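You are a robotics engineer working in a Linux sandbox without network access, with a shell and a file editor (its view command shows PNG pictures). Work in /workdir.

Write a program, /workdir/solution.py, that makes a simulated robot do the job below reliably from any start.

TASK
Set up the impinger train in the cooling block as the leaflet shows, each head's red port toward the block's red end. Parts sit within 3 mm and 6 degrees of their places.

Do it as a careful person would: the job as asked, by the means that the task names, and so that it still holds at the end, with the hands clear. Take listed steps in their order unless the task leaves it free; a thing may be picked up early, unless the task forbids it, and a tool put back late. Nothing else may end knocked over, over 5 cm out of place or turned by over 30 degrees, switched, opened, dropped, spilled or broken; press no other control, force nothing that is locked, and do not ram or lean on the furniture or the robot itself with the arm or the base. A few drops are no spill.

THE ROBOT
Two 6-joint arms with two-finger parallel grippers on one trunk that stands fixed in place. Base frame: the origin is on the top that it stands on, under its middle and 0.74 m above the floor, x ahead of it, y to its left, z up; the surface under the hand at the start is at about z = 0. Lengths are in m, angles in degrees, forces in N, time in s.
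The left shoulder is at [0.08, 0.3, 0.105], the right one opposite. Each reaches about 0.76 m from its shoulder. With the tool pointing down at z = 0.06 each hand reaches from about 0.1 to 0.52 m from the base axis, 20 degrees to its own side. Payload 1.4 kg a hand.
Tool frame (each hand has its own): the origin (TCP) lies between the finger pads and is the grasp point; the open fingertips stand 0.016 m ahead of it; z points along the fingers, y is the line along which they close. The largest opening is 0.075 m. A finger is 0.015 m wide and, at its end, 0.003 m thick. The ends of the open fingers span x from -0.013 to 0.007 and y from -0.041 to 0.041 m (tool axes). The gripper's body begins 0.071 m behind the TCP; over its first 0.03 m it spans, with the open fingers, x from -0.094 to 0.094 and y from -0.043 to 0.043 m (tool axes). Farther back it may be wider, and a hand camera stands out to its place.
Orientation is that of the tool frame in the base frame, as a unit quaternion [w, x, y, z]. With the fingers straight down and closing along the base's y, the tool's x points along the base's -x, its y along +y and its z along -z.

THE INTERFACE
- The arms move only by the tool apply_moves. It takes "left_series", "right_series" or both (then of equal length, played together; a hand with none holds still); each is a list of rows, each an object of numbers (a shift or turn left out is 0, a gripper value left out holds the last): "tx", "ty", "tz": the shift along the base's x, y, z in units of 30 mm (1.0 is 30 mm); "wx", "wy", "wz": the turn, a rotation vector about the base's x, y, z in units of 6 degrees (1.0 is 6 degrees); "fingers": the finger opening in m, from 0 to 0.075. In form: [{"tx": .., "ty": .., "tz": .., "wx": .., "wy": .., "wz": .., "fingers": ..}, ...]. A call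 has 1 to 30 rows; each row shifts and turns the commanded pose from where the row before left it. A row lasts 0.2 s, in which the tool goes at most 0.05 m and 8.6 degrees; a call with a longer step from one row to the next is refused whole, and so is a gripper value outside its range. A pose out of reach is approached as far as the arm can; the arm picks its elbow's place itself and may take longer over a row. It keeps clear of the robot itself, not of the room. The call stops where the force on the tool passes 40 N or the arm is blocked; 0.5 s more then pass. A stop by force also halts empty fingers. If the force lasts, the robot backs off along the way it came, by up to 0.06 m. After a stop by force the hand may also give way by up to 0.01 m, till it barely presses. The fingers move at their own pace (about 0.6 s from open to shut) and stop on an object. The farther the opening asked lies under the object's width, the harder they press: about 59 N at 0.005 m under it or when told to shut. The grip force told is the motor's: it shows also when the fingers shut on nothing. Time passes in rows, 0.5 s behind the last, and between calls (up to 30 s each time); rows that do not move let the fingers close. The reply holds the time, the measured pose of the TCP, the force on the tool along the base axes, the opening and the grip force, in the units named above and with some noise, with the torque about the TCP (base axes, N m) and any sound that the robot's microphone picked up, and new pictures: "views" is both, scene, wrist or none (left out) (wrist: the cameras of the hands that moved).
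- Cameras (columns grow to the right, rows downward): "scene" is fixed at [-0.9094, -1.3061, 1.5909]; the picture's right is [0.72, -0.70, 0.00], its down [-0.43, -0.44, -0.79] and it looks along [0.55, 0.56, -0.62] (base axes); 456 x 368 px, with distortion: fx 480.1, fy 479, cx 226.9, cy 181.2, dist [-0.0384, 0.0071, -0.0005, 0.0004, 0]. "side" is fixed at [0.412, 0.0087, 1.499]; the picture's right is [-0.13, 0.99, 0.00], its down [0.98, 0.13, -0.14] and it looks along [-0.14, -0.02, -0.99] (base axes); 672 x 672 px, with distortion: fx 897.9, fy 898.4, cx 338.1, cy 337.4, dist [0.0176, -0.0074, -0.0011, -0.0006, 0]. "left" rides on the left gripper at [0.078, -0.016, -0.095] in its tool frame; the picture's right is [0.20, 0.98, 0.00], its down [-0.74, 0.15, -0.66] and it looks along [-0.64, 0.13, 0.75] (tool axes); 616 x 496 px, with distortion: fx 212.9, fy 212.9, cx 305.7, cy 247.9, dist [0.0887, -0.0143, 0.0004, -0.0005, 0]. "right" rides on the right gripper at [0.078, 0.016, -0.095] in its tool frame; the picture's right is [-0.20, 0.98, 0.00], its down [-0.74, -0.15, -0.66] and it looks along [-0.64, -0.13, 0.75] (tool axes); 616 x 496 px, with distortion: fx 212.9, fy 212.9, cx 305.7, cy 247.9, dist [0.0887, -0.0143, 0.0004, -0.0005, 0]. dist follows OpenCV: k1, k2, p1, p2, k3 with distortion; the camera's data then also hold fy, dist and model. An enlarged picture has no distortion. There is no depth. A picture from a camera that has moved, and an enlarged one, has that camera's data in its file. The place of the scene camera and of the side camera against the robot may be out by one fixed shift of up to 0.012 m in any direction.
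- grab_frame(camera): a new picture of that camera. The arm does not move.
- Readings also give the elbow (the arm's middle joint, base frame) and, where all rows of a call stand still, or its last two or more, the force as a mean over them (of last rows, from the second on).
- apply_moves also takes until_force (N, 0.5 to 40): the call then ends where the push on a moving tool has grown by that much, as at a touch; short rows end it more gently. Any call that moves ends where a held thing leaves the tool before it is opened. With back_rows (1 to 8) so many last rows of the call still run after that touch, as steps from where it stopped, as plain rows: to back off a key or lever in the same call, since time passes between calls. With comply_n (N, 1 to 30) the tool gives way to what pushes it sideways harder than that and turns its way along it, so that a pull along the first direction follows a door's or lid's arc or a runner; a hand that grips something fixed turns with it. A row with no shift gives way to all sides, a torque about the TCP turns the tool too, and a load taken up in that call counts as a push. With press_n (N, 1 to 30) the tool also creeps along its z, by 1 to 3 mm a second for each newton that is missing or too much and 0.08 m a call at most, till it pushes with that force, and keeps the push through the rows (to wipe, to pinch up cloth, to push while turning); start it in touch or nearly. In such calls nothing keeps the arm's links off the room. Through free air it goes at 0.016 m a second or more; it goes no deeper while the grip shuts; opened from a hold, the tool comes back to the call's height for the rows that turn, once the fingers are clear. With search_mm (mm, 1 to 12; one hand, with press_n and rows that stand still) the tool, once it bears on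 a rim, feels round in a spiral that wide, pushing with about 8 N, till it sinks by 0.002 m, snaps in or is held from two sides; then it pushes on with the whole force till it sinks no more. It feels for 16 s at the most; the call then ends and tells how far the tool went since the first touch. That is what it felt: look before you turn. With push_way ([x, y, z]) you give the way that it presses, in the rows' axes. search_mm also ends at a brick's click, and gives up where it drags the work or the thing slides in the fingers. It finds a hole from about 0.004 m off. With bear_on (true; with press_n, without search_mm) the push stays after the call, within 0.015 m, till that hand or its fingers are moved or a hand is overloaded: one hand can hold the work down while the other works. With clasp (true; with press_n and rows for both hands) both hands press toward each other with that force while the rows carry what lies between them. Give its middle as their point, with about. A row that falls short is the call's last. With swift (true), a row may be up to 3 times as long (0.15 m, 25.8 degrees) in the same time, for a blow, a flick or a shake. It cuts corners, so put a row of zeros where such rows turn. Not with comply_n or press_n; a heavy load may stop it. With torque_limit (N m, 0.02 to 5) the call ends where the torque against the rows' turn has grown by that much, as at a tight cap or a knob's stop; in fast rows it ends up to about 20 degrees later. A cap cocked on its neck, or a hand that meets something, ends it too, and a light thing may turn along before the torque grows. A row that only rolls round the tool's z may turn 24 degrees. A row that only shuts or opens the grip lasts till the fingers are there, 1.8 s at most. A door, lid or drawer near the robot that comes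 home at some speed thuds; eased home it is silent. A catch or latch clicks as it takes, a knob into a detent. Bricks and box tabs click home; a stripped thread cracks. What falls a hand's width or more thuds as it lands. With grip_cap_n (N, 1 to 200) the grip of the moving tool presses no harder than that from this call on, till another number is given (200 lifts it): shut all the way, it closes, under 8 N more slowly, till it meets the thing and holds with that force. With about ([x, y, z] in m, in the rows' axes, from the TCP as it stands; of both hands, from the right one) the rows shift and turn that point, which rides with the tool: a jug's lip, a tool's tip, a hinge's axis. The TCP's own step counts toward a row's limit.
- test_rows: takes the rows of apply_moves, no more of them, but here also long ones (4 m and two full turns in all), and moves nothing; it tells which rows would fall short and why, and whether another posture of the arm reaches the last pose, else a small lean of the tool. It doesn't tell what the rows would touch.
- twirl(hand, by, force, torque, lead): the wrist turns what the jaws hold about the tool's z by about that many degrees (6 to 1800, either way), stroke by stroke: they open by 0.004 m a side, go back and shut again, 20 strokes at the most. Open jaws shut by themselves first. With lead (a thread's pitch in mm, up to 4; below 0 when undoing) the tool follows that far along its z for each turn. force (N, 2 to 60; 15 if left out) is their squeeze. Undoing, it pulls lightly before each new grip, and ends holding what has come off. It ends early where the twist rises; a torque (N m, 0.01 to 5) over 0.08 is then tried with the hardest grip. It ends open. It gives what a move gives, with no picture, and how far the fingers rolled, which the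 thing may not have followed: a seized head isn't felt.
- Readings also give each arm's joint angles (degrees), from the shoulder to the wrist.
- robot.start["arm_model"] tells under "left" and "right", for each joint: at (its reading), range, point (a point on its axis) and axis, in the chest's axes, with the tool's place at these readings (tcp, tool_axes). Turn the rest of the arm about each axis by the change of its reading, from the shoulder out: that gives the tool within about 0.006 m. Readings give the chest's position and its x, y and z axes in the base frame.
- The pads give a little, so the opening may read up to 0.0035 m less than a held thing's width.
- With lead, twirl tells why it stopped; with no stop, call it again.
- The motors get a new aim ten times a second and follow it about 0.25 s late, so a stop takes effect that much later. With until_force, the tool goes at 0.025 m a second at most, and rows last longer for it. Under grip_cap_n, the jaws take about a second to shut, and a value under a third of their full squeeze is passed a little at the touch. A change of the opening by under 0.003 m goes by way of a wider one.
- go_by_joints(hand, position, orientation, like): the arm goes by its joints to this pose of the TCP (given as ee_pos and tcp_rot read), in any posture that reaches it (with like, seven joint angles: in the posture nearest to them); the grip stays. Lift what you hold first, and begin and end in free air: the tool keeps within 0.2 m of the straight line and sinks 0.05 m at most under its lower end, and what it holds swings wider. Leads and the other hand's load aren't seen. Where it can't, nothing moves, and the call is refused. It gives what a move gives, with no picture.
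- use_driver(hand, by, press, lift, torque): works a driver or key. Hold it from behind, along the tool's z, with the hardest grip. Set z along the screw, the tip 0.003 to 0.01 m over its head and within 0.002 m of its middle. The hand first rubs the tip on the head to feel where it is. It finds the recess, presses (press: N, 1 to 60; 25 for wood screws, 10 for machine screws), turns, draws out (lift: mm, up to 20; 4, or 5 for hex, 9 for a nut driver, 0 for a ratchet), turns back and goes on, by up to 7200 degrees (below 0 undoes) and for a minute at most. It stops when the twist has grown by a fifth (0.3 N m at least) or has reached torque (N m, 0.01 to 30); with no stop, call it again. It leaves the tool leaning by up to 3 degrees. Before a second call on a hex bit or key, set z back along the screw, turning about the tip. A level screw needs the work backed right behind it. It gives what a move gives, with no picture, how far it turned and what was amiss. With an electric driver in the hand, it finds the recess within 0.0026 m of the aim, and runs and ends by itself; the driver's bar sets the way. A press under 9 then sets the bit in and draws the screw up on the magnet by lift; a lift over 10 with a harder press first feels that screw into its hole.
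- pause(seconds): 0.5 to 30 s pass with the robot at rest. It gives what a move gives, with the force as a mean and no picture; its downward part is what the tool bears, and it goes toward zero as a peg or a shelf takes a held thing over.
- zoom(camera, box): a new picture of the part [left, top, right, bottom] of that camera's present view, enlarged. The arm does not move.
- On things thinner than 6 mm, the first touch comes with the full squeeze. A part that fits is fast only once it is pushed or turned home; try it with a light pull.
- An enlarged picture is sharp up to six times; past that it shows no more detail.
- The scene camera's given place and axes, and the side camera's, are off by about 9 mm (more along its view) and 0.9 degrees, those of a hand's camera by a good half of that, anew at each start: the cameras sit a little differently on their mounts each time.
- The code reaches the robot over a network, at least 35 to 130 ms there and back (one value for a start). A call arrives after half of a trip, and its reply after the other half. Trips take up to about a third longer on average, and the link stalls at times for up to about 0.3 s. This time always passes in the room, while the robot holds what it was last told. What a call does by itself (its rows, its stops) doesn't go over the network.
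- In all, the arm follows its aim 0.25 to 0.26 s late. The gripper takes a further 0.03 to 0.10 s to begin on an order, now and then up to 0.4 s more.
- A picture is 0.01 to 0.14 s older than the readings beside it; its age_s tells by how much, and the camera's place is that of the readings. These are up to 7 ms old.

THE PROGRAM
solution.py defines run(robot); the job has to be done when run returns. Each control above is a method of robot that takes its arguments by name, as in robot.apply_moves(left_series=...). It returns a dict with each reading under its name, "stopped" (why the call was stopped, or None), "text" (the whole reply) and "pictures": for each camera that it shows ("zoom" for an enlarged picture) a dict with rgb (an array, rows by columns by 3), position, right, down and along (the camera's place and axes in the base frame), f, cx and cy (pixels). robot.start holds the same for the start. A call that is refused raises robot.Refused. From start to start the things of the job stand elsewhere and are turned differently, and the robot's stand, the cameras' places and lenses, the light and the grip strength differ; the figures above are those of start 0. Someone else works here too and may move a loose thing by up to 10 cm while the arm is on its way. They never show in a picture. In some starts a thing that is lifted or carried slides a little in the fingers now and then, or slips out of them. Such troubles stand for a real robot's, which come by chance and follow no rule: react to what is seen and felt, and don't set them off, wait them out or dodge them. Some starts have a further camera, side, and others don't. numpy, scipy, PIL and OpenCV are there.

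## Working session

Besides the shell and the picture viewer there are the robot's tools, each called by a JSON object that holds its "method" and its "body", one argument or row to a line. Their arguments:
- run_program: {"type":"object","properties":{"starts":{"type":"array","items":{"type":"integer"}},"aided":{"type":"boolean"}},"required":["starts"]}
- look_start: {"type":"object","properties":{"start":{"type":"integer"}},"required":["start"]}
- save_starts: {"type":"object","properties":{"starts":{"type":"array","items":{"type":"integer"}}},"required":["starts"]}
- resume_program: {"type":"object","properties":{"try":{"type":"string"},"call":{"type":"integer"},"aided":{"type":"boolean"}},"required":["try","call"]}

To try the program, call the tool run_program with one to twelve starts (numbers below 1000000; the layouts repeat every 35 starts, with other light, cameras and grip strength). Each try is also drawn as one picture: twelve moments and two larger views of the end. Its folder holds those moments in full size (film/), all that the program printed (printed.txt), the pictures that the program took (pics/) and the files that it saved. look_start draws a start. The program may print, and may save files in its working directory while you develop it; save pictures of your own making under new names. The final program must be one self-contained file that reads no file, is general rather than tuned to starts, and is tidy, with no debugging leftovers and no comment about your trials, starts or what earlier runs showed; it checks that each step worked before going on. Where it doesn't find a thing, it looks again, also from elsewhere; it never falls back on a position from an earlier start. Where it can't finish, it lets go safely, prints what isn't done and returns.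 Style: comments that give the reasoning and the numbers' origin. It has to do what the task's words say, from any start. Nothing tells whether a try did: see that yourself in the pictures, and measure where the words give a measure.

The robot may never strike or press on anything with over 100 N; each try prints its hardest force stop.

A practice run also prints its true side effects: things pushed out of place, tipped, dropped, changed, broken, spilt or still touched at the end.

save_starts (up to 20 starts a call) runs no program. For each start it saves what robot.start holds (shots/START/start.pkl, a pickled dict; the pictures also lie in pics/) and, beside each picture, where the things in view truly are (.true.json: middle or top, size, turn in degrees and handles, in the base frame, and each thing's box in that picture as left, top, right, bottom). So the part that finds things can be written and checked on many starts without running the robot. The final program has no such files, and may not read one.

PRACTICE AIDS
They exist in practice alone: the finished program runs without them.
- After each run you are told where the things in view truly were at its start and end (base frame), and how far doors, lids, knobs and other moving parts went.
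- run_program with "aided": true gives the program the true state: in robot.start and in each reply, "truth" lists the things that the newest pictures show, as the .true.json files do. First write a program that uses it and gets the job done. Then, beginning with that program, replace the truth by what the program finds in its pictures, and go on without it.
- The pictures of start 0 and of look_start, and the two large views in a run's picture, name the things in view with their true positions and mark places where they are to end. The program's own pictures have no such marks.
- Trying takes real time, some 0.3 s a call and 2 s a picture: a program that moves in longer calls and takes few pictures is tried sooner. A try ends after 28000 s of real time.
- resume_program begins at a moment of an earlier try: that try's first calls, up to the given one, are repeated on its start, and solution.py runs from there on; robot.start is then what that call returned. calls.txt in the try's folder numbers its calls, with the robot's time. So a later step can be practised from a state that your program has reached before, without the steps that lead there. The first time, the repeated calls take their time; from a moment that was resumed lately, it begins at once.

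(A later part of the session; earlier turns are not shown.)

```bash
cd /workdir; cat src/80_*; cat exp/e6.py
```

```text
# ---------------------------------------------------------------------------
# The job
# ---------------------------------------------------------------------------

ASKEW = 4 * DEG  # two thirds of what the task allows, which leaves room for the error of measuring


def sits(part, seat):
    """Whether a part is home and upright. The holes leave only a head free to face any way."""
    return norm(part.pose[:3, 3] - seat[:3, 3]) < 2 * MM and angle_between(part.pose[:3, 2], seat[:3, 2]) < ASKEW


def nearest_alike(body, place):
    """Of the poses in which the body looks the same, the one nearest to a place."""
    places = body.pose @ (pose(turns(0.5)) if len(body.kind.alike) > 2 else body.kind.alike)
    return places[np.square(places - place).sum((1, 2)).argmin()]


class Job:
    def __init__(self, robot):
        self.bench = Bench(robot)
        self.planner, self.train, self.within_reach = None, [], set()
        self.unfound, self.twists, self.finished = 0, collections.Counter(), False

    # -- Measuring at the hand -----------------------------------------------

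    def look_again(self, arm, body, hold):
        """Measure a part that is about to be taken, and whatever the fingers will come close to."""
        bench, camera = self.bench, self.bench.camera_of(arm)
        hand = arm.balls(arm.chain.solve(hold.tool)[0], hold.opening)[Room.ARM:]
        for thing in bench.others(body, *self.train):
            if thing.kind not in (MAST, FOOT_PLATE, LEAFLET) and clearance(hand, [thing]).min() < 8 * MM:
                view = camera.look(around(thing.corners, 10 * MM))
                merit, seen = bench.best_fit([thing.at(thing.pose)], [view], bench.others(thing), 6 * MM) if view else (0, None)
                NOTE("  neighbour", thing.kind.name, merit, seen and gap(thing.pose, seen.pose) / U6, seen and SHOW(view, [seen], "nb", bench.others(thing)))
                if merit > SURE:
                    thing.pose = seen.pose
        view = camera.look(around(body.corners, 20 * MM))
        views = [view] + bench.views_of([body], 1, 15 * MM, skip=[camera])
        merit, seen = bench.make_out(body.kind, views, body.middle, bench.others(body), body) if view else (0, None)
        NOTE("  again", merit, seen and gap(body.pose, nearest_alike(seen, body.pose)) / U6, seen and [SHOW(v, [seen], "again %.2f" % merit, bench.others(body)) for v in views])
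        if merit < 0.8 * SURE:
            if not bench.inspect(body):
                bench.things.remove(body)
            raise Trouble(f"the {body.kind.name} was not where it had been")
        body.pose = nearest_alike(seen, body.pose)

    def refit(self, arm, part, views, likely=()):
        """Fit a part that is in the fingers, where it may have slid or swung about the line of the grip, or in its hole."""
        bench, best, held = self.bench, (0, None), arm.load is part
        frame = arm.tool if held else pose(position=part.middle)
        free = np.array([5, 1.5, 5, 1.5, 10, 1.5] if held else [2, 2, 4, 3, 3, 6])
        axes = np.kron(np.eye(2), frame[:3, :3])
        for spread in (0, 0.6, 1.5, 3):
            slips = bench.rng.normal(size=(10 if spread else 1, 6)) * free * np.repeat([0.7 * MM, 1.3 * DEG], 3) * spread
            options = [part.at(place) for place in [frame @ nudged(pose(), slip) @ inverse(frame) @ part.pose for slip in slips] + list(likely)]
            result = bench.best_fit(options, views, bench.others(part), 5 * MM, axes @ doubt(free[:3], free[3:]) @ axes.T, tracked=True)
            best = result if result[0] > best[0] + 0.06 else best
            if best[0] > SURE + 0.1 * (spread == 0):
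                break
        NOTE("  refit", spread, best[0], best[1] and gap(inverse(frame) @ part.pose, inverse(frame) @ nearest_alike(best[1], part.pose)) / U6, best[1] and len(views) == 1 and SHOW(views[0], [best[1]], "load %.2f" % best[0], bench.others(part)))
        if best[0] > 0.55:
            part.pose = nearest_alike(best[1], part.pose)
            if held:
                arm.grip = inverse(part.pose) @ arm.tool
        return best[0] > 0.55

    def find_load(self, arm):
        view = self.bench.camera_of(arm).look(around(arm.load.corners, 15 * MM))
        return view and self.refit(arm, arm.load, [view])

    def locate(self, view, members):
        """Correct where a picture was taken from, by the members of the train in it. Returns whether it shows them."""
        start, best = view.pose, (0, view.pose)
        for shift in [np.zeros(3), *around(np.zeros(3), 6 * MM)]:
            view.pose = shifted(start, shift)
            found, _ = fit(members, [view], {view: doubt(3, 0.3)}, self.bench.things, 7 * MM)
            share = np.concatenate([[0], *(edges.agreement() / edges.body.kind.crisp for edges in found)]).mean()
            best = (share, view.pose) if share > best[0] + 0.05 else best
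            if best[0] > SURE:
                break
        view.pose, view.share = best[1], best[0]
        return best[0] > 0.45

    def find_facing(self, head, views):
        """Fit how a seated head is turned: a push on its ports or on a corner may have turned it."""
        tie, others = doubt(0.3, [0.1, 0.1, 8]), self.bench.others(head)
        merit, seen = self.bench.best_fit([head.at(head.pose)], views, others, 4 * MM, tie, tracked=True)
        if merit < SURE:
            options = [head.at(head.pose @ pose(axis_rot(2, by * DEG))) for by in range(-75, 76, 15)]
            other_merit, other = self.bench.best_fit(options, views, others, 4 * MM, tie, tracked=True)
            merit, seen = (other_merit, other) if other_merit > merit + 0.15 else (merit, seen)
        if merit > 0.5:
            head.pose = seen.pose

    def measure(self, arm, part, step):
        """Measure a part against what it goes into, and the arm against both."""
        bench, camera, hosts = self.bench, self.bench.camera_of(arm), step.hosts(self.train)
        points = np.r_[around(part.corners, 6 * MM), around(step.openings(self.train), 0.5 * part.shape.radius + 25 * MM)]
        members = [member for member in self.train if member is not part and member.distance(points).min() < 25 * MM]
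        own = camera.look(points)
        arm_in_view = own and inverse(own.pose) @ arm.chain.base
        if not (own and self.locate(own, members)):
            NOTE("  unlocated", own and own.share, own and SHOW(own, [part, *members], "measure", bench.things))
            raise Trouble(f"the place of the {part.kind.name} is not to be seen")
        views = [own] + [view for view in bench.views_of([part], 2, points=points, skip=[camera]) if self.locate(view, members)]
        arm.realign(own.pose @ arm_in_view)
        for host in hosts:
            if host.kind is HEAD:
                self.find_facing(host, views)
        if not self.refit(arm, part, views, [] if arm.load else [pose(part.pose[:3, :3], step.seat(self.train)[:3, 3])]):
            NOTE("  unmeasured", [v.camera.name + SHOW(v, [part, *members], "measure", bench.things) for v in views])
            raise Trouble(f"the {part.kind.name} could not be measured against its place")
        # A bottle has a third of a millimetre of play in its well, which its top shows fivefold.
        free = {host: doubt([0.7, 0.7, 0.1], [0.3, 0.3, 2]) for host in hosts if host is not bench.block}
        found, _ = fit([part, *members], views, free | {part: doubt(2, 3)} | {view: doubt(3, 0.3) for view in views}, bench.things, 2.5 * MM)
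        place = part.pose
        arm.realign(own.pose @ arm_in_view)
        if arm.load:
            part.pose, arm.grip = place, inverse(place) @ arm.tool
        NOTE("  measure", np.array([support(found, body)[0] / body.kind.crisp for body in [part, *hosts]]), np.array([v.share for v in views]), "off", gap(step.seat(self.train), part.pose)[:3] / MM, "tilt %.1f" % (angle_between(part.pose[:3, 2], EZ) / DEG), "arm", gap(inverse(arm.chain.base) @ arm.tool, arm.tool)[:3] / MM, "yaw", np.array([self.planner.askew(h) for h in [part, *hosts] if h.kind is HEAD]) / DEG, " ".join(v.camera.name + SHOW(v, [part, *members], "measure", bench.things) for v in views))

    def check(self, part, step):
        """Whether a part sits in its place. A no has to hold from several sides; a part that none shows is lost."""
        bench, seen = self.bench, False
        for tries, arm in enumerate(bench.nearest_arms(part.middle) * 2):
            outlook, mouths = bench.camera_of(arm).outlook(), around(step.openings(self.train) + EZ * 15 * MM, 25 * MM)
            in_sight = outlook.holds(outlook.project(mouths)) & ~outlook.blocked(mouths)
            if tries or not in_sight.all() or norm(outlook.eye - part.middle) > 0.35:
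                bench.take_vantage(arm, mouths, 0.18, 0.3, [part, *step.hosts(self.train)])
            with contextlib.suppress(Trouble):
                self.measure(arm, part, step)
                seen = True
                if sits(part, step.seat(self.train)):
                    return True
        if not seen:
            bench.things.remove(part)
        return False

    def true_up(self):
        """The holes fix the train better than a picture does: keep only the heads' facing from what was measured."""
        for step, part in zip(STEPS, self.train[1:]):
            part.pose = step.seat(self.train) @ pose(axis_rot(2, self.planner.askew(part) * (part.kind is HEAD)))

    # -- Taking and leaving --------------------------------------------------

    def approach(self, hold):
        self.planner.spoilt.append(hold.tool)  # till it has worked
        self.bench.travel(hold.arm, hold.arm.chain.solve(hold.arm.chain.backed(hold.tool))[0], hold.opening)

    def close_on(self, body, hold, tool):
        arm = hold.arm
        try:
            arm.settle(arm.chain.backed(tool, 0.75 * BACK_OFF), 1.5 * MM)
            arm.slide(arm.chain.backed(tool, 4 * MM))
            arm.settle(tool, 1 * MM, tries=2)
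            arm.set_jaws(0)
            NOTE("  width", arm.opening / MM, gap(tool, arm.tool) / U6)
            if not -4.5 * MM < arm.opening - hold.width < 2.5 * MM:  # the pads give by up to 3.5 mm
                raise Trouble(f"the fingers did not close on the {body.kind.name} as they should")
        except Trouble:
            self.let_go(arm, hold.opening)
            raise

    def let_go(self, arm, opening):
        arm.load = None
        arm.set_jaws(opening)
        arm.slide(arm.chain.backed(arm.tool))

    def take(self, body, hold):
        arm, grip = hold.arm, inverse(body.pose) @ hold.tool
        NOTE("TAKE", body.kind.name, body.middle / MM, arm.side, "cost %.2f w %.0f" % (hold.cost, hold.width / MM), np.round(arm.chain.solve(hold.tool)[0] / DEG), hold.way_out[-1] / MM)
        self.approach(hold)
        self.look_again(arm, body, hold)
        tool = body.pose @ grip
        change, q = gap(hold.tool, tool), arm.chain.solve(np.array([tool, arm.chain.backed(tool, 0.45 * BACK_OFF)]))[0]
        room = self.bench.room(arm, self.bench.others(body)).for_arm(q, hold.opening)[0].min()
        if norm(change[:3]) > 12 * MM or norm(change[3:]) > 15 * DEG or room < 0:
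            raise Trouble(f"the {body.kind.name} lies otherwise than it seemed")
        self.close_on(body, hold, tool)
        arm.load, arm.grip, arm.width = body, inverse(body.pose) @ arm.tool, hold.width
        arm.slide(*shifted(arm.tool, hold.way_out))
        self.find_load(arm)
        self.planner.spoilt.pop()

    def put_down(self, hold):
        arm, part = hold.arm, hold.arm.load
        NOTE("DOWN", part.kind.name, hold.place[:3, 3] / MM, "cost %.2f" % hold.cost, np.round(arm.chain.solve(hold.tool)[0] / DEG))
        self.bench.travel(arm, arm.chain.solve(shifted(hold.tool, hold.way_out[-1]))[0])
        self.find_load(arm)
        arm.settle(shifted(hold.place @ arm.grip, 6 * MM * EZ), 1.5 * MM)
        arm.slide(hold.place @ arm.grip, pace=3 * MM)
        self.let_go(arm, hold.opening)
        if not self.bench.inspect(part):
            self.bench.things.remove(part)

    def insert(self, hold, step):
        arm, part = hold.arm, hold.arm.load
        facing = inverse(step.seat(self.train)) @ hold.place
        NOTE("INSERT", len(self.train), part.kind.name, "cost %.2f" % hold.cost, "facing %.0f" % (rotvec(facing[:3, :3])[2] / DEG), np.round(arm.chain.solve(hold.tool)[0] / DEG))

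        def over_seat(height):
            return step.seat(self.train) @ facing @ pose(position=EZ * height)

        def aim():
            """How far the ends that go into the mouths are to the side of them, and how much the part leans."""
            ends = apply(inverse(over_seat(step.enters)), step.openings(self.train))
            off = (apply(part.pose, ends) - step.openings(self.train)) @ self.train[0].pose[:3, :2]
            return norm(off).max(), angle_between(part.pose[:3, 2], self.train[0].pose[:3, 2])

        self.planner.spoilt.append(hold.tool)
        self.bench.travel(arm, arm.chain.solve(shifted(hold.tool, hold.way_out[-1]))[0])
        self.find_load(arm)
        self.measure(arm, part, step)
        try:
            arm.settle(over_seat(step.clears + 9 * MM) @ arm.grip, 2.5 * MM)
            for attempt in range(4):
                arm.settle(over_seat(step.enters + 5 * MM) @ arm.grip, 1.2 * MM)
                if attempt % 2 == 0:
                    ends = around(step.openings(self.train) + EZ * 8 * MM, 8 * MM)
                    self.bench.take_vantage(self.bench.other_arm(arm), np.r_[ends, [part.middle]], 0.18, 0.35, [part, *step.hosts(self.train)], helping=True)
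                for _ in range(3):
                    self.measure(arm, part, step)
                    NOTE("  aim", aim()[0] / MM, aim()[1] / DEG)
                    close = aim()[0] < 2 * MM and aim()[1] < 2 * DEG
                    arm.settle(over_seat(step.enters + 3 * MM) @ arm.grip, 1 * MM, tries=2)
                    if close:
                        break
                entered = over_seat(step.enters - 7 * MM) @ arm.grip
                arm.wriggle(entered, (1.5 + 0.5 * attempt) * MM, 0.5 * MM)
                NOTE("  in", gap(entered, arm.tool) / U6, DEV["last"][arm.side + "_contact_force"])
                if gap(entered, arm.tool)[2] < 3 * MM:
                    break
            else:
                raise Trouble(f"the {part.kind.name} caught on the rim")
            arm.wriggle(over_seat(-4 * MM) @ arm.grip, 1 * MM, 1.5 * MM)
        except Trouble:
            arm.slide(shifted(arm.tool, EZ * gap(part.pose, over_seat(step.clears + HOVER))[2]))
            raise
        NOTE("  home", gap(over_seat(0) @ arm.grip, arm.tool) / U6, DEV["last"][arm.side + "_contact_force"], DEV["last"]["text"][-150:].replace("\n", "|") if "sound" in DEV["last"]["text"] else "")
        self.let_go(arm, hold.opening)
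        self.measure(arm, part, step)
        if not sits(part, step.seat(self.train)):
            raise Trouble(f"the {part.kind.name} does not sit properly")
        self.planner.spoilt.pop()
        self.train.append(part)

    def turn(self, head, hold):
        """Turn a head where it sits."""
        arm, step, grip = hold.arm, STEPS[self.train.index(head) - 1], inverse(head.pose) @ hold.tool
        NOTE("TURN", self.train.index(head), arm.side, "from %.0f by %.0f cost %.2f w %.0f" % (self.planner.askew(head) / DEG, hold.way_out / DEG, hold.cost, hold.width / MM), np.round(arm.chain.solve(hold.tool)[0] / DEG))
        self.twists[head] += 1
        self.approach(hold)
        self.measure(arm, head, step)
        self.close_on(head, hold, head.pose @ grip)
        try:
            # The fingers have turned the head to suit themselves.
            angle = hold.way_out + gap(arm.tool @ inverse(grip), hold.place @ pose(axis_rot(2, -hold.way_out)))[5]
            pivot = pose(position=head.pose[:3, 3])
            arc = pivot @ pose(axis_rot(2, np.linspace(0, angle, 2 + int(abs(angle) / (3 * DEG))))) @ inverse(pivot) @ arm.tool
            arm.slide(*arc[1:])
            arm.settle(arc[-1], 1 * MM, tries=2)
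        finally:
            head.pose = arm.tool @ inverse(grip)
            self.true_up()
            self.let_go(arm, hold.opening)
        self.measure(arm, head, step)
        self.planner.spoilt.pop()

    # -- What to do next -----------------------------------------------------

    def deliver(self, arm):
        """Put a held part into its place if it is due and can get there, or else on the bench."""
        planner, part, step = self.planner, arm.load, STEPS[len(self.train) - 1]
        if abs(arm.opening - arm.width) > 2 * MM:
            arm.set_jaws(0)
        if arm.opening < 1.5 * MM:
            NOTE("LOST", part.kind.name, part.middle / MM)
            arm.load = None
            arm.set_jaws(20 * MM)
            seat = step.seat(self.train)
            if part.kind is step.kind and norm(gap(part.pose, seat)[:2]) < 10 * MM:
                part.pose = pose(part.pose[:3, :3], seat[:3, 3])  # it may have dropped into its place
            else:
                self.bench.things.remove(part)
            return
        due = part.kind is step.kind and all(abs(planner.askew(host)) < 3 * ASKEW for host in step.hosts(self.train) if host.kind is HEAD)
        straight = due and cheapest(np.zeros(1), planner.where_it_goes(arm, part, step, held=True))
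        if straight and straight.cost < 3:
            return self.insert(straight, step)
        aside = planner.by_way_of_bench(part, step if part.kind is step.kind else planner.last_step_of(part))
        if straight and not (aside and aside.cost + 1 < straight.cost):
            return self.insert(straight, step)
        if not aside:
            raise Trouble(f"there is no place to put the {part.kind.name} down")
        self.put_down(aside)

    def move_aside(self, bodies):
        for body in bodies:
            hold = self.planner.by_way_of_bench(body, self.planner.last_step_of(body))
            if hold:
                self.take(body, hold)
                return True
        return False

    def neighbours(self, parts):
        near = {body: min(body.distance(part.corners).min() for part in parts) for body in self.planner.loose() if body not in parts}
        return [body for body in sorted(near, key=near.get) if near[body] < 0.1]

    def square_heads(self):
        for head in self.train:
            if head.kind is HEAD and abs(self.planner.askew(head)) > ASKEW and self.twists[head] < 10:
                hold = self.planner.twist(head)
                if hold:
                    self.turn(head, hold)
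                    return True
        return False

    def clear_the_way(self):
        """Take one of the parts that lie on the block, or that the growing train would wall in."""
        planner = self.planner
        urgent = [body for body in planner.loose() if body not in self.within_reach and not planner.socket_of(body)
                  and (planner.lies_over_block(body) or planner.will_be_walled_in(body))]
        self.within_reach = set(planner.loose()) - set(urgent)
        return self.move_aside(urgent)

    def fetch_next(self):
        bench, planner, step = self.bench, self.planner, STEPS[len(self.train) - 1]
        parts = [body for body in planner.loose() if body.kind is step.kind]
        if not parts or len(bench.missing()) > self.unfound:
            bench.survey(2)
            self.unfound = len(bench.missing())
            if not any(body.kind is step.kind for body in planner.loose()):
                raise Trouble(f"no {step.kind.name} is to be found")
            return
        placed_already = [body for body in parts if planner.socket_of(body) is step]
        for part in placed_already:
            if self.check(part, step):
                self.train.append(part)
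            if part in self.train or part not in bench.things:
                return
        if self.clear_the_way():
            return
        plan = planner.fetch(placed_already or parts, step)
        if plan:
            self.take(*plan)
        elif not self.move_aside(self.neighbours(parts)):
            raise Trouble(f"there is no way to take a {step.kind.name}")

    def check_train(self):
        """Look at every part once more; the job goes on from the first one that is amiss."""
        for k, (step, part) in enumerate(zip(STEPS, self.train[1:]), 1):
            if not self.check(part, step):
                del self.train[k:]
                return
            self.true_up()
        self.finished = not self.square_heads()

    def go_on(self):
        self.true_up()
        for arm in self.bench.arms:
            if arm.load:
                return self.deliver(arm)
        if not self.square_heads():
            self.fetch_next() if len(self.train) <= len(STEPS) else self.check_train()

    def work(self):
        self.bench.calibrate()
        self.planner = Planner(self.bench)
        self.train = self.planner.train
        self.carry_on()

    def carry_on(self):
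        troubles = collections.Counter()
        for _ in range(160):
            if self.finished:
                break
            try:
                self.go_on()
            except Trouble as trouble:
                NOTE("TROUBLE", trouble)
                troubles[len(self.train)] += 1
                if troubles[len(self.train)] > 4:
                    raise
            SAVE(self)
        for arm in self.bench.arms:
            self.bench.travel(arm, arm.parked)
def run(robot):
    robot=Spy(robot,LIMIT)
    job=Job(robot)
    try: job.work()
    except OutOfTime: print('out of time')
    except Trouble as t: print('gave up',t)
    except Exception:
        import traceback; NOTE('CRASH',traceback.format_exc()); print(traceback.format_exc()[-400:])
    finally:
        NOTE('END',len(job.train)-1); print('set up',len(job.train)-1); bench=job.bench
        pickle.dump((pack(bench.things),[(a.slip,a.chain.foot-a.told.foot,a.mount) for a in bench.arms]),open('things.pkl','wb'))
LIMIT=2600
```

```bash
cd /workdir; cat exp/dev.py; cat nt.sh res.sh; cat tmp/ed.py; cat tmp/pl.py; cat tmp/dry.sh; cat tmp/t33.py; python3 tmp/tab.py
```

```text
import pickle,time,json,glob,sys,os
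np.set_printoptions(precision=2,suppress=True,linewidth=170)
U6=np.r_[[MM]*3,[DEG]*3]
def mont(ims,cols):
    h=max(i.shape[0] for i in ims);w=max(i.shape[1] for i in ims)
    o=np.zeros(((len(ims)+cols-1)//cols*h,cols*w,3),np.uint8)
    for k,i in enumerate(ims): o[k//cols*h:k//cols*h+i.shape[0],k%cols*w:k%cols*w+i.shape[1]]=i
    return o
def mkview(p): 
    T=pose(np.array([p['right'],p['down'],p['along']]).T,p['position']); u,_,vt=np.linalg.svd(T[:3,:3]); T[:3,:3]=u@vt
    return View(p['rgb'],p['f'],[p['cx'],p['cy']],T)
def overlay(view,bodies,size=None,crop=None,others=(),text=None,balls=False):
    lo,hi=np.zeros(2),view.size*1.
    if crop is not None:
        uv=view.project(np.concatenate([b.corners for b in crop])); uv=np.clip(uv,0,view.size); c=(uv.min(0)+uv.max(0))/2; h=(uv.max(0)-uv.min(0)).max()*.58+4; lo,hi=c-h,c+h
    k=1 if size is None else size/(hi-lo).max()
    im=cv2.warpAffine(view.level(0),np.array([[k,0,-lo[0]*k],[0,k,-lo[1]*k]]),tuple(int(x+.5) for x in (hi-lo)*k),flags=cv2.INTER_CUBIC)[:,:,::-1].copy()
    for b in bodies:
        e=Edges(b,view,list(bodies)+list(others),.001)
        if e.count:
            for p,a in zip((e.pixels-lo)*k,e.agreement()): cv2.circle(im,tuple(int(x*16) for x in p),12,(0,255,0) if a>.4 else (255,0,255),-1,cv2.LINE_AA,4)
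    if balls:
        g=np.stack(np.meshgrid(np.arange(0,im.shape[1],2),np.arange(0,im.shape[0],2)),-1)
        m=view.blocked(view.eye+3*view.rays(g.reshape(-1,2)/k+lo)).reshape(g.shape[:2]).astype('u1')
        cv2.drawContours(im,[c*2 for c in cv2.findContours(m,cv2.RETR_LIST,cv2.CHAIN_APPROX_NONE)[0]],-1,(0,255,255))
    if text: cv2.putText(im,text,(3,14),0,.45,(0,0,0),3); cv2.putText(im,text,(3,14),0,.45,(0,255,255),1)
    return im
def undist(p):
    K=np.array([[p['f'],0,p['cx']],[0,p['fy'],p['cy']],[0,0,1]]); K2=K.copy(); K2[1,1]=p['f']
    return mkview({**p,'rgb':cv2.undistort(p['rgb'],K,np.array(p['dist']),None,K2)})
DEV=dict(n=0,robot=None,t0=time.time(),dir='.',t=0,keep=True)
def NOTE(*a):
    with open(DEV['dir']+'/note.txt','a') as f:
        print('%4.0f %4.0f %3.0f c%d'%(DEV['t'],time.time()-DEV['t0'],time.process_time(),DEV.get('calls',0)),*[('%.2f'%x if isinstance(x,float) else x) for x in a],file=f)
KINDS={k.name:k for k in globals().values() if isinstance(k,Kind)}
def pack(bodies): return [(b.kind.name,b.pose) for b in bodies]
def unpack(L): return [Body(KINDS[k],T) for k,T in L]
def SHOW(view,bodies,text='',others=()):
    DEV['n']+=1; n=DEV['n']; d=DEV['dir']+'/v'; os.makedirs(d,exist_ok=True)
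    if not hasattr(view,'saved'): view.saved=n; cv2.imwrite(f'{d}/{n}.png',view.level(0)[:,:,::-1],[cv2.IMWRITE_PNG_COMPRESSION,1])
    pickle.dump(dict(pic=view.saved,f=view.f,centre=view.centre,pose=view.pose,screens=view.screens.astype('f4'),cam=view.camera.name,bodies=pack(bodies),others=pack([o for o in others if o not in bodies]),text=text),open(f'{d}/{n}.pkl','wb'))
    return f'#{n}'
def load(run,n):
    d=glob.glob(f'/workdir/runs/{run}')[0]+'/v'; m=pickle.load(open(f'{d}/{n}.pkl','rb'))
    v=View(cv2.imread(f"{d}/{m['pic']}.png")[:,:,::-1].copy(),m['f'],m['centre'],m['pose']); v.screens=m['screens'].astype(float); v.name=m['cam']
    return v,unpack(m['bodies']),unpack(m['others']),m['text']
def watchdog(seconds):
    import threading,traceback
    main=threading.current_thread().ident
    def bite():
        print('WATCHDOG'); traceback.print_stack(sys._current_frames()[main],file=sys.stdout); sys.stdout.flush(); os._exit(1)
    t=threading.Timer(seconds,bite); t.daemon=True; t.start()
class OutOfTime(BaseException): pass
class Spy:
    """logs every call; ends the run cleanly when real time is up"""
    def __init__(s,robot,limit): s.r=robot; s.start=robot.start; s.Refused=robot.Refused; s.limit=limit; s.f=open('moves.pkl','wb'); watchdog(limit+120); cv2.setNumThreads(1)
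    def __getattr__(s,name):
        def call(**kw):
            if time.time()-DEV['t0']>s.limit: raise OutOfTime()
            r=getattr(s.r,name)(**kw); DEV['t']=r.get('t',DEV['t']); DEV['calls']=DEV.get('calls',0)+1; DEV['last']=r
            pickle.dump((name,kw,{k:v for k,v in r.items() if k!='pictures'}),s.f); s.f.flush()
            return r
        return call
def SAVE(job):
    b=job.bench
    with open(DEV['dir']+'/states.pkl','ab') as f:
        pickle.dump(dict(call=DEV.get('calls',0),things=pack(b.things),train=[b.things.index(t) for t in job.train],arms=[(a.slip,a.chain.foot-a.told.foot,a.mount,a.load and b.things.index(a.load),a.grip,a.reading,a.opening) for a in b.arms],cams={c.name:c.place for c in b.cameras},unknown=[(u.shape.low,u.shape.high) for u in b.unknown]),f)
def records(path):
    out=[]
    with open(glob.glob(path)[0],'rb') as f:
        try:
            while True: out.append(pickle.load(f))
        except (EOFError,pickle.UnpicklingError): return out
def restore(job,st):
    b=job.bench; b.things=unpack(st['things']); b.block=next(t for t in b.things if t.kind is BLOCK)
    for a,(slip,shift,mount,load,grip,reading,opening) in zip(b.arms,st['arms']):
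        a.correct(slip,shift); a.mount=mount; a.load=b.things[load] if load else None; a.grip=grip; a.reading=reading; a.opening=opening; a.width=opening+.002
    b.cameras=[c for c in b.cameras if c.name in st['cams']]
    for c in b.cameras: c.place=st['cams'][c.name]
    b.unknown=[slab(*u) for u in st['unknown']]
    job.planner=Planner(b); job.train=job.planner.train; job.train[:]=[b.things[i] for i in st['train']]
# nt.sh RUN [from to]
grep -v "settle\|block \|adjust\|fixture\|examine" runs/$1/note.txt | sed 's/  */ /g; s/\[ /[/g; s/ False$//' | cut -c1-${4:-220} | sed -n "${2:-1},${3:-999}p"
# usage: res.sh RUN CALL [LIMIT]
(cat exp/e7.py; echo "RUN='$1'; CALL=$2; START=int(RUN.split('start')[1]); LIMIT=${3:-900}") > tmp/e.py; sh build.sh tmp/e.py
def sub(f,a,b,n=1):
    f='/workdir/src/'+f if not f.startswith('/') else f
    import glob; f=glob.glob(f+'*')[0]
    s=open(f).read(); assert s.count(a)>=1,(f,a); assert n==0 or s.count(a)==1,('many',f,a); open(f,'w').write(s.replace(a,b))
def between(f,a,b,new):
    f='/workdir/src/'+f if not f.startswith('/') else f
    import glob; f=glob.glob(f+'*')[0]
    s=open(f).read(); i=s.index(a); j=len(s) if b is None else s.index(b,i); open(f,'w').write(s[:i]+new+s[j:])
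from lib import *
class R: pass
def planner(run):
    s=int(run.split('start')[1]); r=R(); r.start=pickle.load(open(f'../shots/{s%35}/start.pkl','rb'))
    b=Bench(r); b.things=unpack(pickle.load(open(f'../runs/{run}/things.pkl','rb'))[0]); b.block=next(t for t in b.things if t.kind is BLOCK)
    b.search=lambda:0; b.survey(); return Planner(b)
def full(H):
    ik=np.isfinite(H.cost).sum()
    for _ in range(9):
        H2=H.cost.copy(); done=H.way>=0; H.cost[done]=np.inf; H.check(np.arange(H.cost.shape[1])); H.cost[done]=H2[done]
    return ik
def gname(kind,g):
    G=kind.grips[g]; return '%d:%d'%(round(kind.widths[g]/MM),round(angle_between(G[:3,2],-EZ)/DEG))
def report(H,kind,tag):
    ik=full(H); c=H.cost.min(0); d={}
    for g in np.flatnonzero(np.isfinite(c)): d[gname(kind,g)]=min(d.get(gname(kind,g),99),c[g])
    print(tag,H.room.arm.side,'ik',ik,'ok',np.isfinite(H.cost).sum(),' '.join('%s=%.1f'%kv for kv in sorted(d.items())))
def why(room,tool,opening):
    q,reach=room.arm.chain.solve(tool); balls=room.arm.balls(q,opening)[4:]
    o=[(getattr(getattr(t,'kind',0),'name','arm'),round(clearance(balls,[t]).min()/MM,1),int(clearance(balls,[t]).argmin())+4) for t in room.obstacles]
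    return np.round(q/DEG),round(reach/DEG),[x for x in o if x[1]<10],round((balls[:,2]-balls[:,3]).min()/MM,1)
def job_at(run,call=None):
    s=int(run.split('start')[1]); r=R(); r.start=pickle.load(open(f'../shots/{s if s<40 else s%35}/start.pkl','rb'))
    job=Job(r); S=records(f'/workdir/runs/{run}/states.pkl'); st=[x for x in S if call is None or x['call']<=call][-1] if call!=0 else S[0]; restore(job,st); DEV['dir']='/workdir/tmp'; return job
export OPENBLAS_NUM_THREADS=1; timeout 550 python3 t33.py 016_start{0,1,2,3,6,7,8,9} 010_start18 > a.txt 2>&1 &
timeout 550 python3 t33.py 016_start{10,11,12,13} 015_start{4,5,26,30} 010_start31 > b.txt 2>&1; wait; cat a.txt b.txt | sed 's/B.32([0-9.]*) #[1-4] //g; s/\(\[[^]]*\]\)\( \1\)*/\1/g'
# offline dry run of the executive with perfect execution
from pl import *
class Dry(Job):
    def mv(s,arm,tool,opening,tag):
        q=arm.chain.solve(tool)[0]; t0=time.time(); r=s.bench.room(arm).route(q,opening,s.bench.rng)
        if r is None: s.log.append('NOROUTE(%s)'%tag); raise Trouble('no route')
        s.put(arm,tool,opening)
    def put(s,arm,tool,opening): arm.reading=arm.told.tool(arm.chain.solve(tool)[0]-arm.slip); arm.opening=opening; arm.realign(pose())
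    def take(s,body,h):
        s.planner.spoilt.append(h.tool); s.mv(h.arm,h.arm.chain.backed(h.tool),h.opening,'take'); s.planner.spoilt.pop()
        a=h.arm; c=s.bench.room(a,s.bench.others(body)).for_arm(a.chain.solve(h.tool[None])[0],h.opening)[0][0]
        s.log.append('%s%s%d(%.1f%s)'%({'b':'U' if body.kind is BRIDGE else 'B','y':'B','o':'B','h':'H','n':'Z' if body.kind is NOZZLE else 'N'}[body.kind.name[0]],a.side[0],round(h.width/MM),h.cost,' c%.0f'%(c/MM) if c<.005 else ''))
        a.load,a.grip,a.width=body,inverse(body.pose)@h.tool,h.width; s.put(a,shifted(h.tool,h.way_out[-1]),h.width)
    def end(s,h,tag):
        a=h.arm; s.planner.spoilt.append(h.tool); s.mv(a,shifted(h.tool,h.way_out[-1]),a.opening,tag); s.planner.spoilt.pop()
        p=a.load; a.load=None; p.pose=h.place; s.put(a,a.chain.backed(h.tool),h.opening); return p
    def put_down(s,h): s.end(h,'down'); s.log.append('v')
    def insert(s,h,step): s.train.append(s.end(h,'ins')); s.log.append('#%d%s'%(len(s.train)-1,'(%.1f)'%h.cost if h.cost>2 else ''))
    def turn(s,head,h):
        s.twists[head]+=1; s.planner.spoilt.append(h.tool); s.mv(h.arm,h.arm.chain.backed(h.tool),h.opening,'turn'); s.planner.spoilt.pop()
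        s.put(h.arm,h.arm.chain.backed(h.place@inverse(head.pose)@h.tool),h.opening); head.pose=h.place; s.log.append('T')
    def check(s,*a): return True
def dry(run):
    s=int(run.split('start')[1]); r=R(); r.start=pickle.load(open(f'../shots/{s%35}/start.pkl','rb')); DEV['dir']='/workdir/tmp'
    j=Dry(r); b=j.bench; j.log=[]
    b.things=unpack(records(f'../runs/{run}/states.pkl')[0]['things'] if os.path.exists(f'../runs/{run}/states.pkl') else pickle.load(open(f'../runs/{run}/things.pkl','rb'))[0])
    b.block=next(t for t in b.things if t.kind is BLOCK)
    for t in b.things:
        if t.kind is RACK and t.middle[0]<.1: t.pose=shifted(b.block.pose,[-.13,0,0])
        if t.kind in BOTTLES and t.pose[2,3]>.03: t.pose[2,3]=0
    b.search=b.travel=lambda *a:0; j.planner=Planner(b); j.train=j.planner.train; b.survey(1); j.unfound=len(b.missing())
    for a in b.arms: j.put(a,a.chain.tool(a.parked),.075)
    t0=time.time(); n=0
    for _ in range(90):
        try: j.go_on()
        except Trouble as t:
            j.log.append('['+str(t)[:30]+']'); n+=1
            if n>3: break
        if j.finished or time.time()-t0>200: break
    print(run,'OK' if j.finished else 'FAIL','%.0fs'%(time.time()-t0),' '.join(j.log),flush=True); return j
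if __name__=='__main__':
    for run in sys.argv[1:]: dry(run)
0: B (50,27) (16,19) (26,20) (11,7) H (16,-10) (58,-33) (34,-18 t114 z31) (48,-1) U (42,12) (33,16) (31,-3) Z (12,-19) N (47,10) S (41,-32 y13)
1: B (23,16) (12,-18) (46,-14) (15,-10) H (46,-32 t79 z12) (31,-9) (11,-51) (35,-57) U (30,-31) (42,3) (32,0) Z (48,-19 t84 z8) N (49,10) S
2: B (11,1) (24,30) (46,11) (37,21) H (36,-48) (38,-36) (31,-34 t79 z11) (17,-47 z24) U (12,6) (43,-19) (31,12) Z (17,-7) N (33,-9) S (26,-41 y-5)
3: B (46,-2) (13,9) (35,28) (23,18) H (59,-37) (31,-41) (42,-22) (41,-41) U (30,13) (28,25) (45,8) Z (17,-30) N (40,18) S (45,-34 y-8)
4: B (45,43) (36,45) (11,49) (30,15) H (50,-7) (38,0) (29,-2) (17,11) U (33,41) (22,41) (28,5) Z (13,27) N (32,3) S
5: B (42,1) (31,-11) (31,5) (32,-19) H (42,-21) (50,-46) (18,-33 t74 z16) (48,-33) U (14,7) (16,-24) (14,-47) Z (31,-25) N (19,-15) S
6: B (41,9) (24,11) (19,20) (36,28) H (51,-41) (15,-20) (28,-47) (31,-12) U (46,-15) (46,-8) (32,-4) Z (10,-12) N (32,20) S (33,-38 y0)
7: B (37,7) (31,-18) (32,-3) (15,-13) H (45,-39 t77 z13) (43,-24 t79 z12) (15,-44) (46,-30) U (30,-31) (22,-11) (48,-38 t85 z6) Z (14,-61) N (31,-47) S
8: B (45,25) (26,28) (31,36) (30,3) H (45,2 t79 z11) (44,-38) (16,-22) (28,-23 z24) U (49,34) (48,-11) (9,9) Z (29,-2) N (35,28) S (31,-29 y1)
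9: B (30,-10) (31,-24) (11,3) (43,5) H (31,-59) (38,-60) (52,-51) (16,-37) U (14,-12) (46,-20) (12,-47) Z (30,3) N (21,2) S
10: B (26,13) (9,0) (12,13) (19,22) H (13,-19) (43,-30) (27,-42) (41,-46) U (11,-12) (21,1) (33,15) Z (17,-5) N (31,-9) S (29,-38 y6)
11: B (4,11) (27,-1) (29,20) (17,24) H (39,-25) (16,-47) (32,-32 z24) (14,-41) U (6,-15) (39,5) (42,-6) Z (13,-11) N (28,-17) S (28,-37 y9)
12: B (14,-13) (36,26) (25,15) (31,-5) H (31,-13 t114 z31) (44,-33) (47,-20) (44,-43) U (13,-21) (45,-9) (13,-44) Z (43,6) N (25,-4) S (36,-37 y4)
13: B (23,5) (40,0) (32,-7) (44,16) H (50,-43) (45,-20 t101 z24) (45,-61) (45,-29 t114 z31) U (29,-38) (15,-3) (27,0) Z (15,-28) N (33,-21) S
14: B (22,17) (45,21) (38,21) (17,5) H (51,-38) (31,-48) (17,-40) (44,-5) U (39,7 t90 z7) (39,-23) (12,-13) Z (33,-3 t1 z21) N (33,13) S (33,-38 y0)
15: B (34,1) (24,17) (39,11) (18,-11) H (39,-37 z24) (18,-29 t73 z17) (18,-49) (31,-14) U (44,-10) (16,-2) (41,-51) Z (32,-3 t83 z8) N (17,-18) S (33,-43 y0)
16: B (18,-13) (41,5) (10,5) (38,13) H (22,-39) (47,-35) (31,-33) (50,2 t126 z49) U (31,19) (15,-3) (27,8) Z (30,-52) N (16,-18) S (33,-43 y0)
17: B (30,42) (8,14) (42,41) (36,38) H (15,8) (21,-26) (40,-21) (42,14) U (45,0) (10,-15) (30,8) Z (47,5) N (30,0) S (39,-16 y-8)
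18: B (25,13) (15,2) (40,7) (31,26) H (45,-51) (33,-18 t104 z56) (21,-37) (16,-46) U (15,-34) (49,-36) (29,6) Z (32,-18 t83 z8) N (11,-12) S (34,-43 y2)
19: B (31,8) (39,20) (22,9) (45,-17) H (33,-48) (54,-50 z24) (56,-39) (41,-13 t107 z58) U (29,-5) (16,-22) (46,-5) Z (28,-37) N (41,2) S (43,-45 y-7)
20: B (38,18) (23,-27) (16,4) (41,29) H (31,-6 t79 z12) (38,-44) (39,-30) (46,0) U (8,-17) (17,12) (33,5) Z (44,-18) N (32,-3 t90 z8) S (35,-35 y-1)
21: B (44,39) (23,22) (6,8) (45,18) H (18,-9) (35,-18) (50,-26) (18,-34) U (26,31) (46,8) (32,24) Z (28,-19) N (21,-1 t90 z8) S (34,-30 y-4)
22: B (40,1) (47,-1) (48,11) (43,-22) H (36,-54) (48,-32) (46,-40) (17,-40) U (39,-3) (11,-6) (14,8) Z (49,-18) N (19,-10) S (33,-45 y-2)
23: B (37,21) (14,13) (41,15) (34,10) H (32,-28) (17,-19 t114 z31) (28,-47) (44,-11) U (29,29) (50,-31) (32,-5) Z (28,11) N (22,12) S (33,-38 y0)
24: B (40,26) (11,15) (13,39) (41,32) H (52,-20) (15,3) (46,11 t78 z13) (34,-25 z24) U (45,-7) (29,23) (31,2) Z (30,-11) N (34,50) S (35,-20 y12)
25: B (32,26) (32,33) (22,25) (46,-2) H (47,-11 t79 z11) (48,-13 t79 z12) (44,-38) (6,-10) U (11,-5) (44,9) (16,-12) Z (17,5) N (11,13) S (37,-30 y-3)
26: B (13,-7) (42,-11) (13,-21) (34,5) H (43,-48) (18,-63) (42,-42) (27,-66) U (13,-34) (12,-47) (32,-11) Z (41,-68) N (45,-29) S
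27: B (42,35) (16,11) (28,37) (31,6) H (47,-10) (46,4 t78 z13) (15,-7) (32,-10) U (30,-5) (31,25 t85 z6) (48,8 t85 z6) Z (45,12) N (46,31) S (33,-18 y0)
28: B (23,39) (22,22) (46,30) (52,31) H (34,-39 t79 z12) (53,0 t134 z45) (48,-7) (47,2 t114 z31) U (13,-17) (14,2) (46,-22) Z (30,0) N (32,21) S (40,-32 y-6)
29: B (30,37) (46,19) (42,33) (45,4) H (23,-27) (16,-21) (51,-16) (47,-4) U (27,-11) (18,-2) (31,-5) Z (45,-28) N (17,13) S (32,-19 y2)
30: B (23,16) (27,9) (45,16) (48,-4) H (30,-22) (37,-41) (13,-55) (45,-26) U (42,3) (11,0) (44,-33) Z (14,-24) N (11,-8) S
31: B (23,18) (14,20) (19,29) (39,-7) H (31,-43) (46,-41) (41,-19) (41,-1 t180 z54) U (9,-11) (25,-3 t85 z6) (9,5) Z (37,4) N (26,9) S (31,-36 y14)
32: B (17,8) (29,6) (10,1) (47,16) H (38,-52) (46,-44) (42,-19) (53,-61) U (46,-12) (24,-17 t14 z27) (15,-30) Z (48,-25) N (34,5) S
33: B (15,-9) (27,6) (42,6) (44,-24) H (46,-5 t101 z24) (15,-39) (32,-29 t116 z33) (32,-27 t114 z31) U (32,-19) (7,-6) (31,-1) Z (51,-49) N (29,-5 t90 z8) S (30,-46 y-3)
34: B (44,-2) (30,-19) (33,-1) (32,-10) H (15,-45) (18,-57) (42,-20 t78 z13) (36,-50) U (15,0) (44,-46) (31,-39) Z (31,-51) N (39,-4) S
35: B (50,27) (16,19) (26,20) (11,7) H (16,-10) (58,-33) (34,-18 t114 z31) (48,-1) U (42,12) (33,16) (31,-3) Z (12,-19) N (47,10) S (41,-32 y13)
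{'impinger bottle': 144, 'impinger head': 144, 'bridge tube': 108, 'inlet nozzle': 36, 'outlet nipple': 36, 'head stand': 26, 'display board': 31, 'cell block': 3, 'air pump': 10, 'battery cell': 29, 'leaflet': 5, 'fittings block': 4}
```

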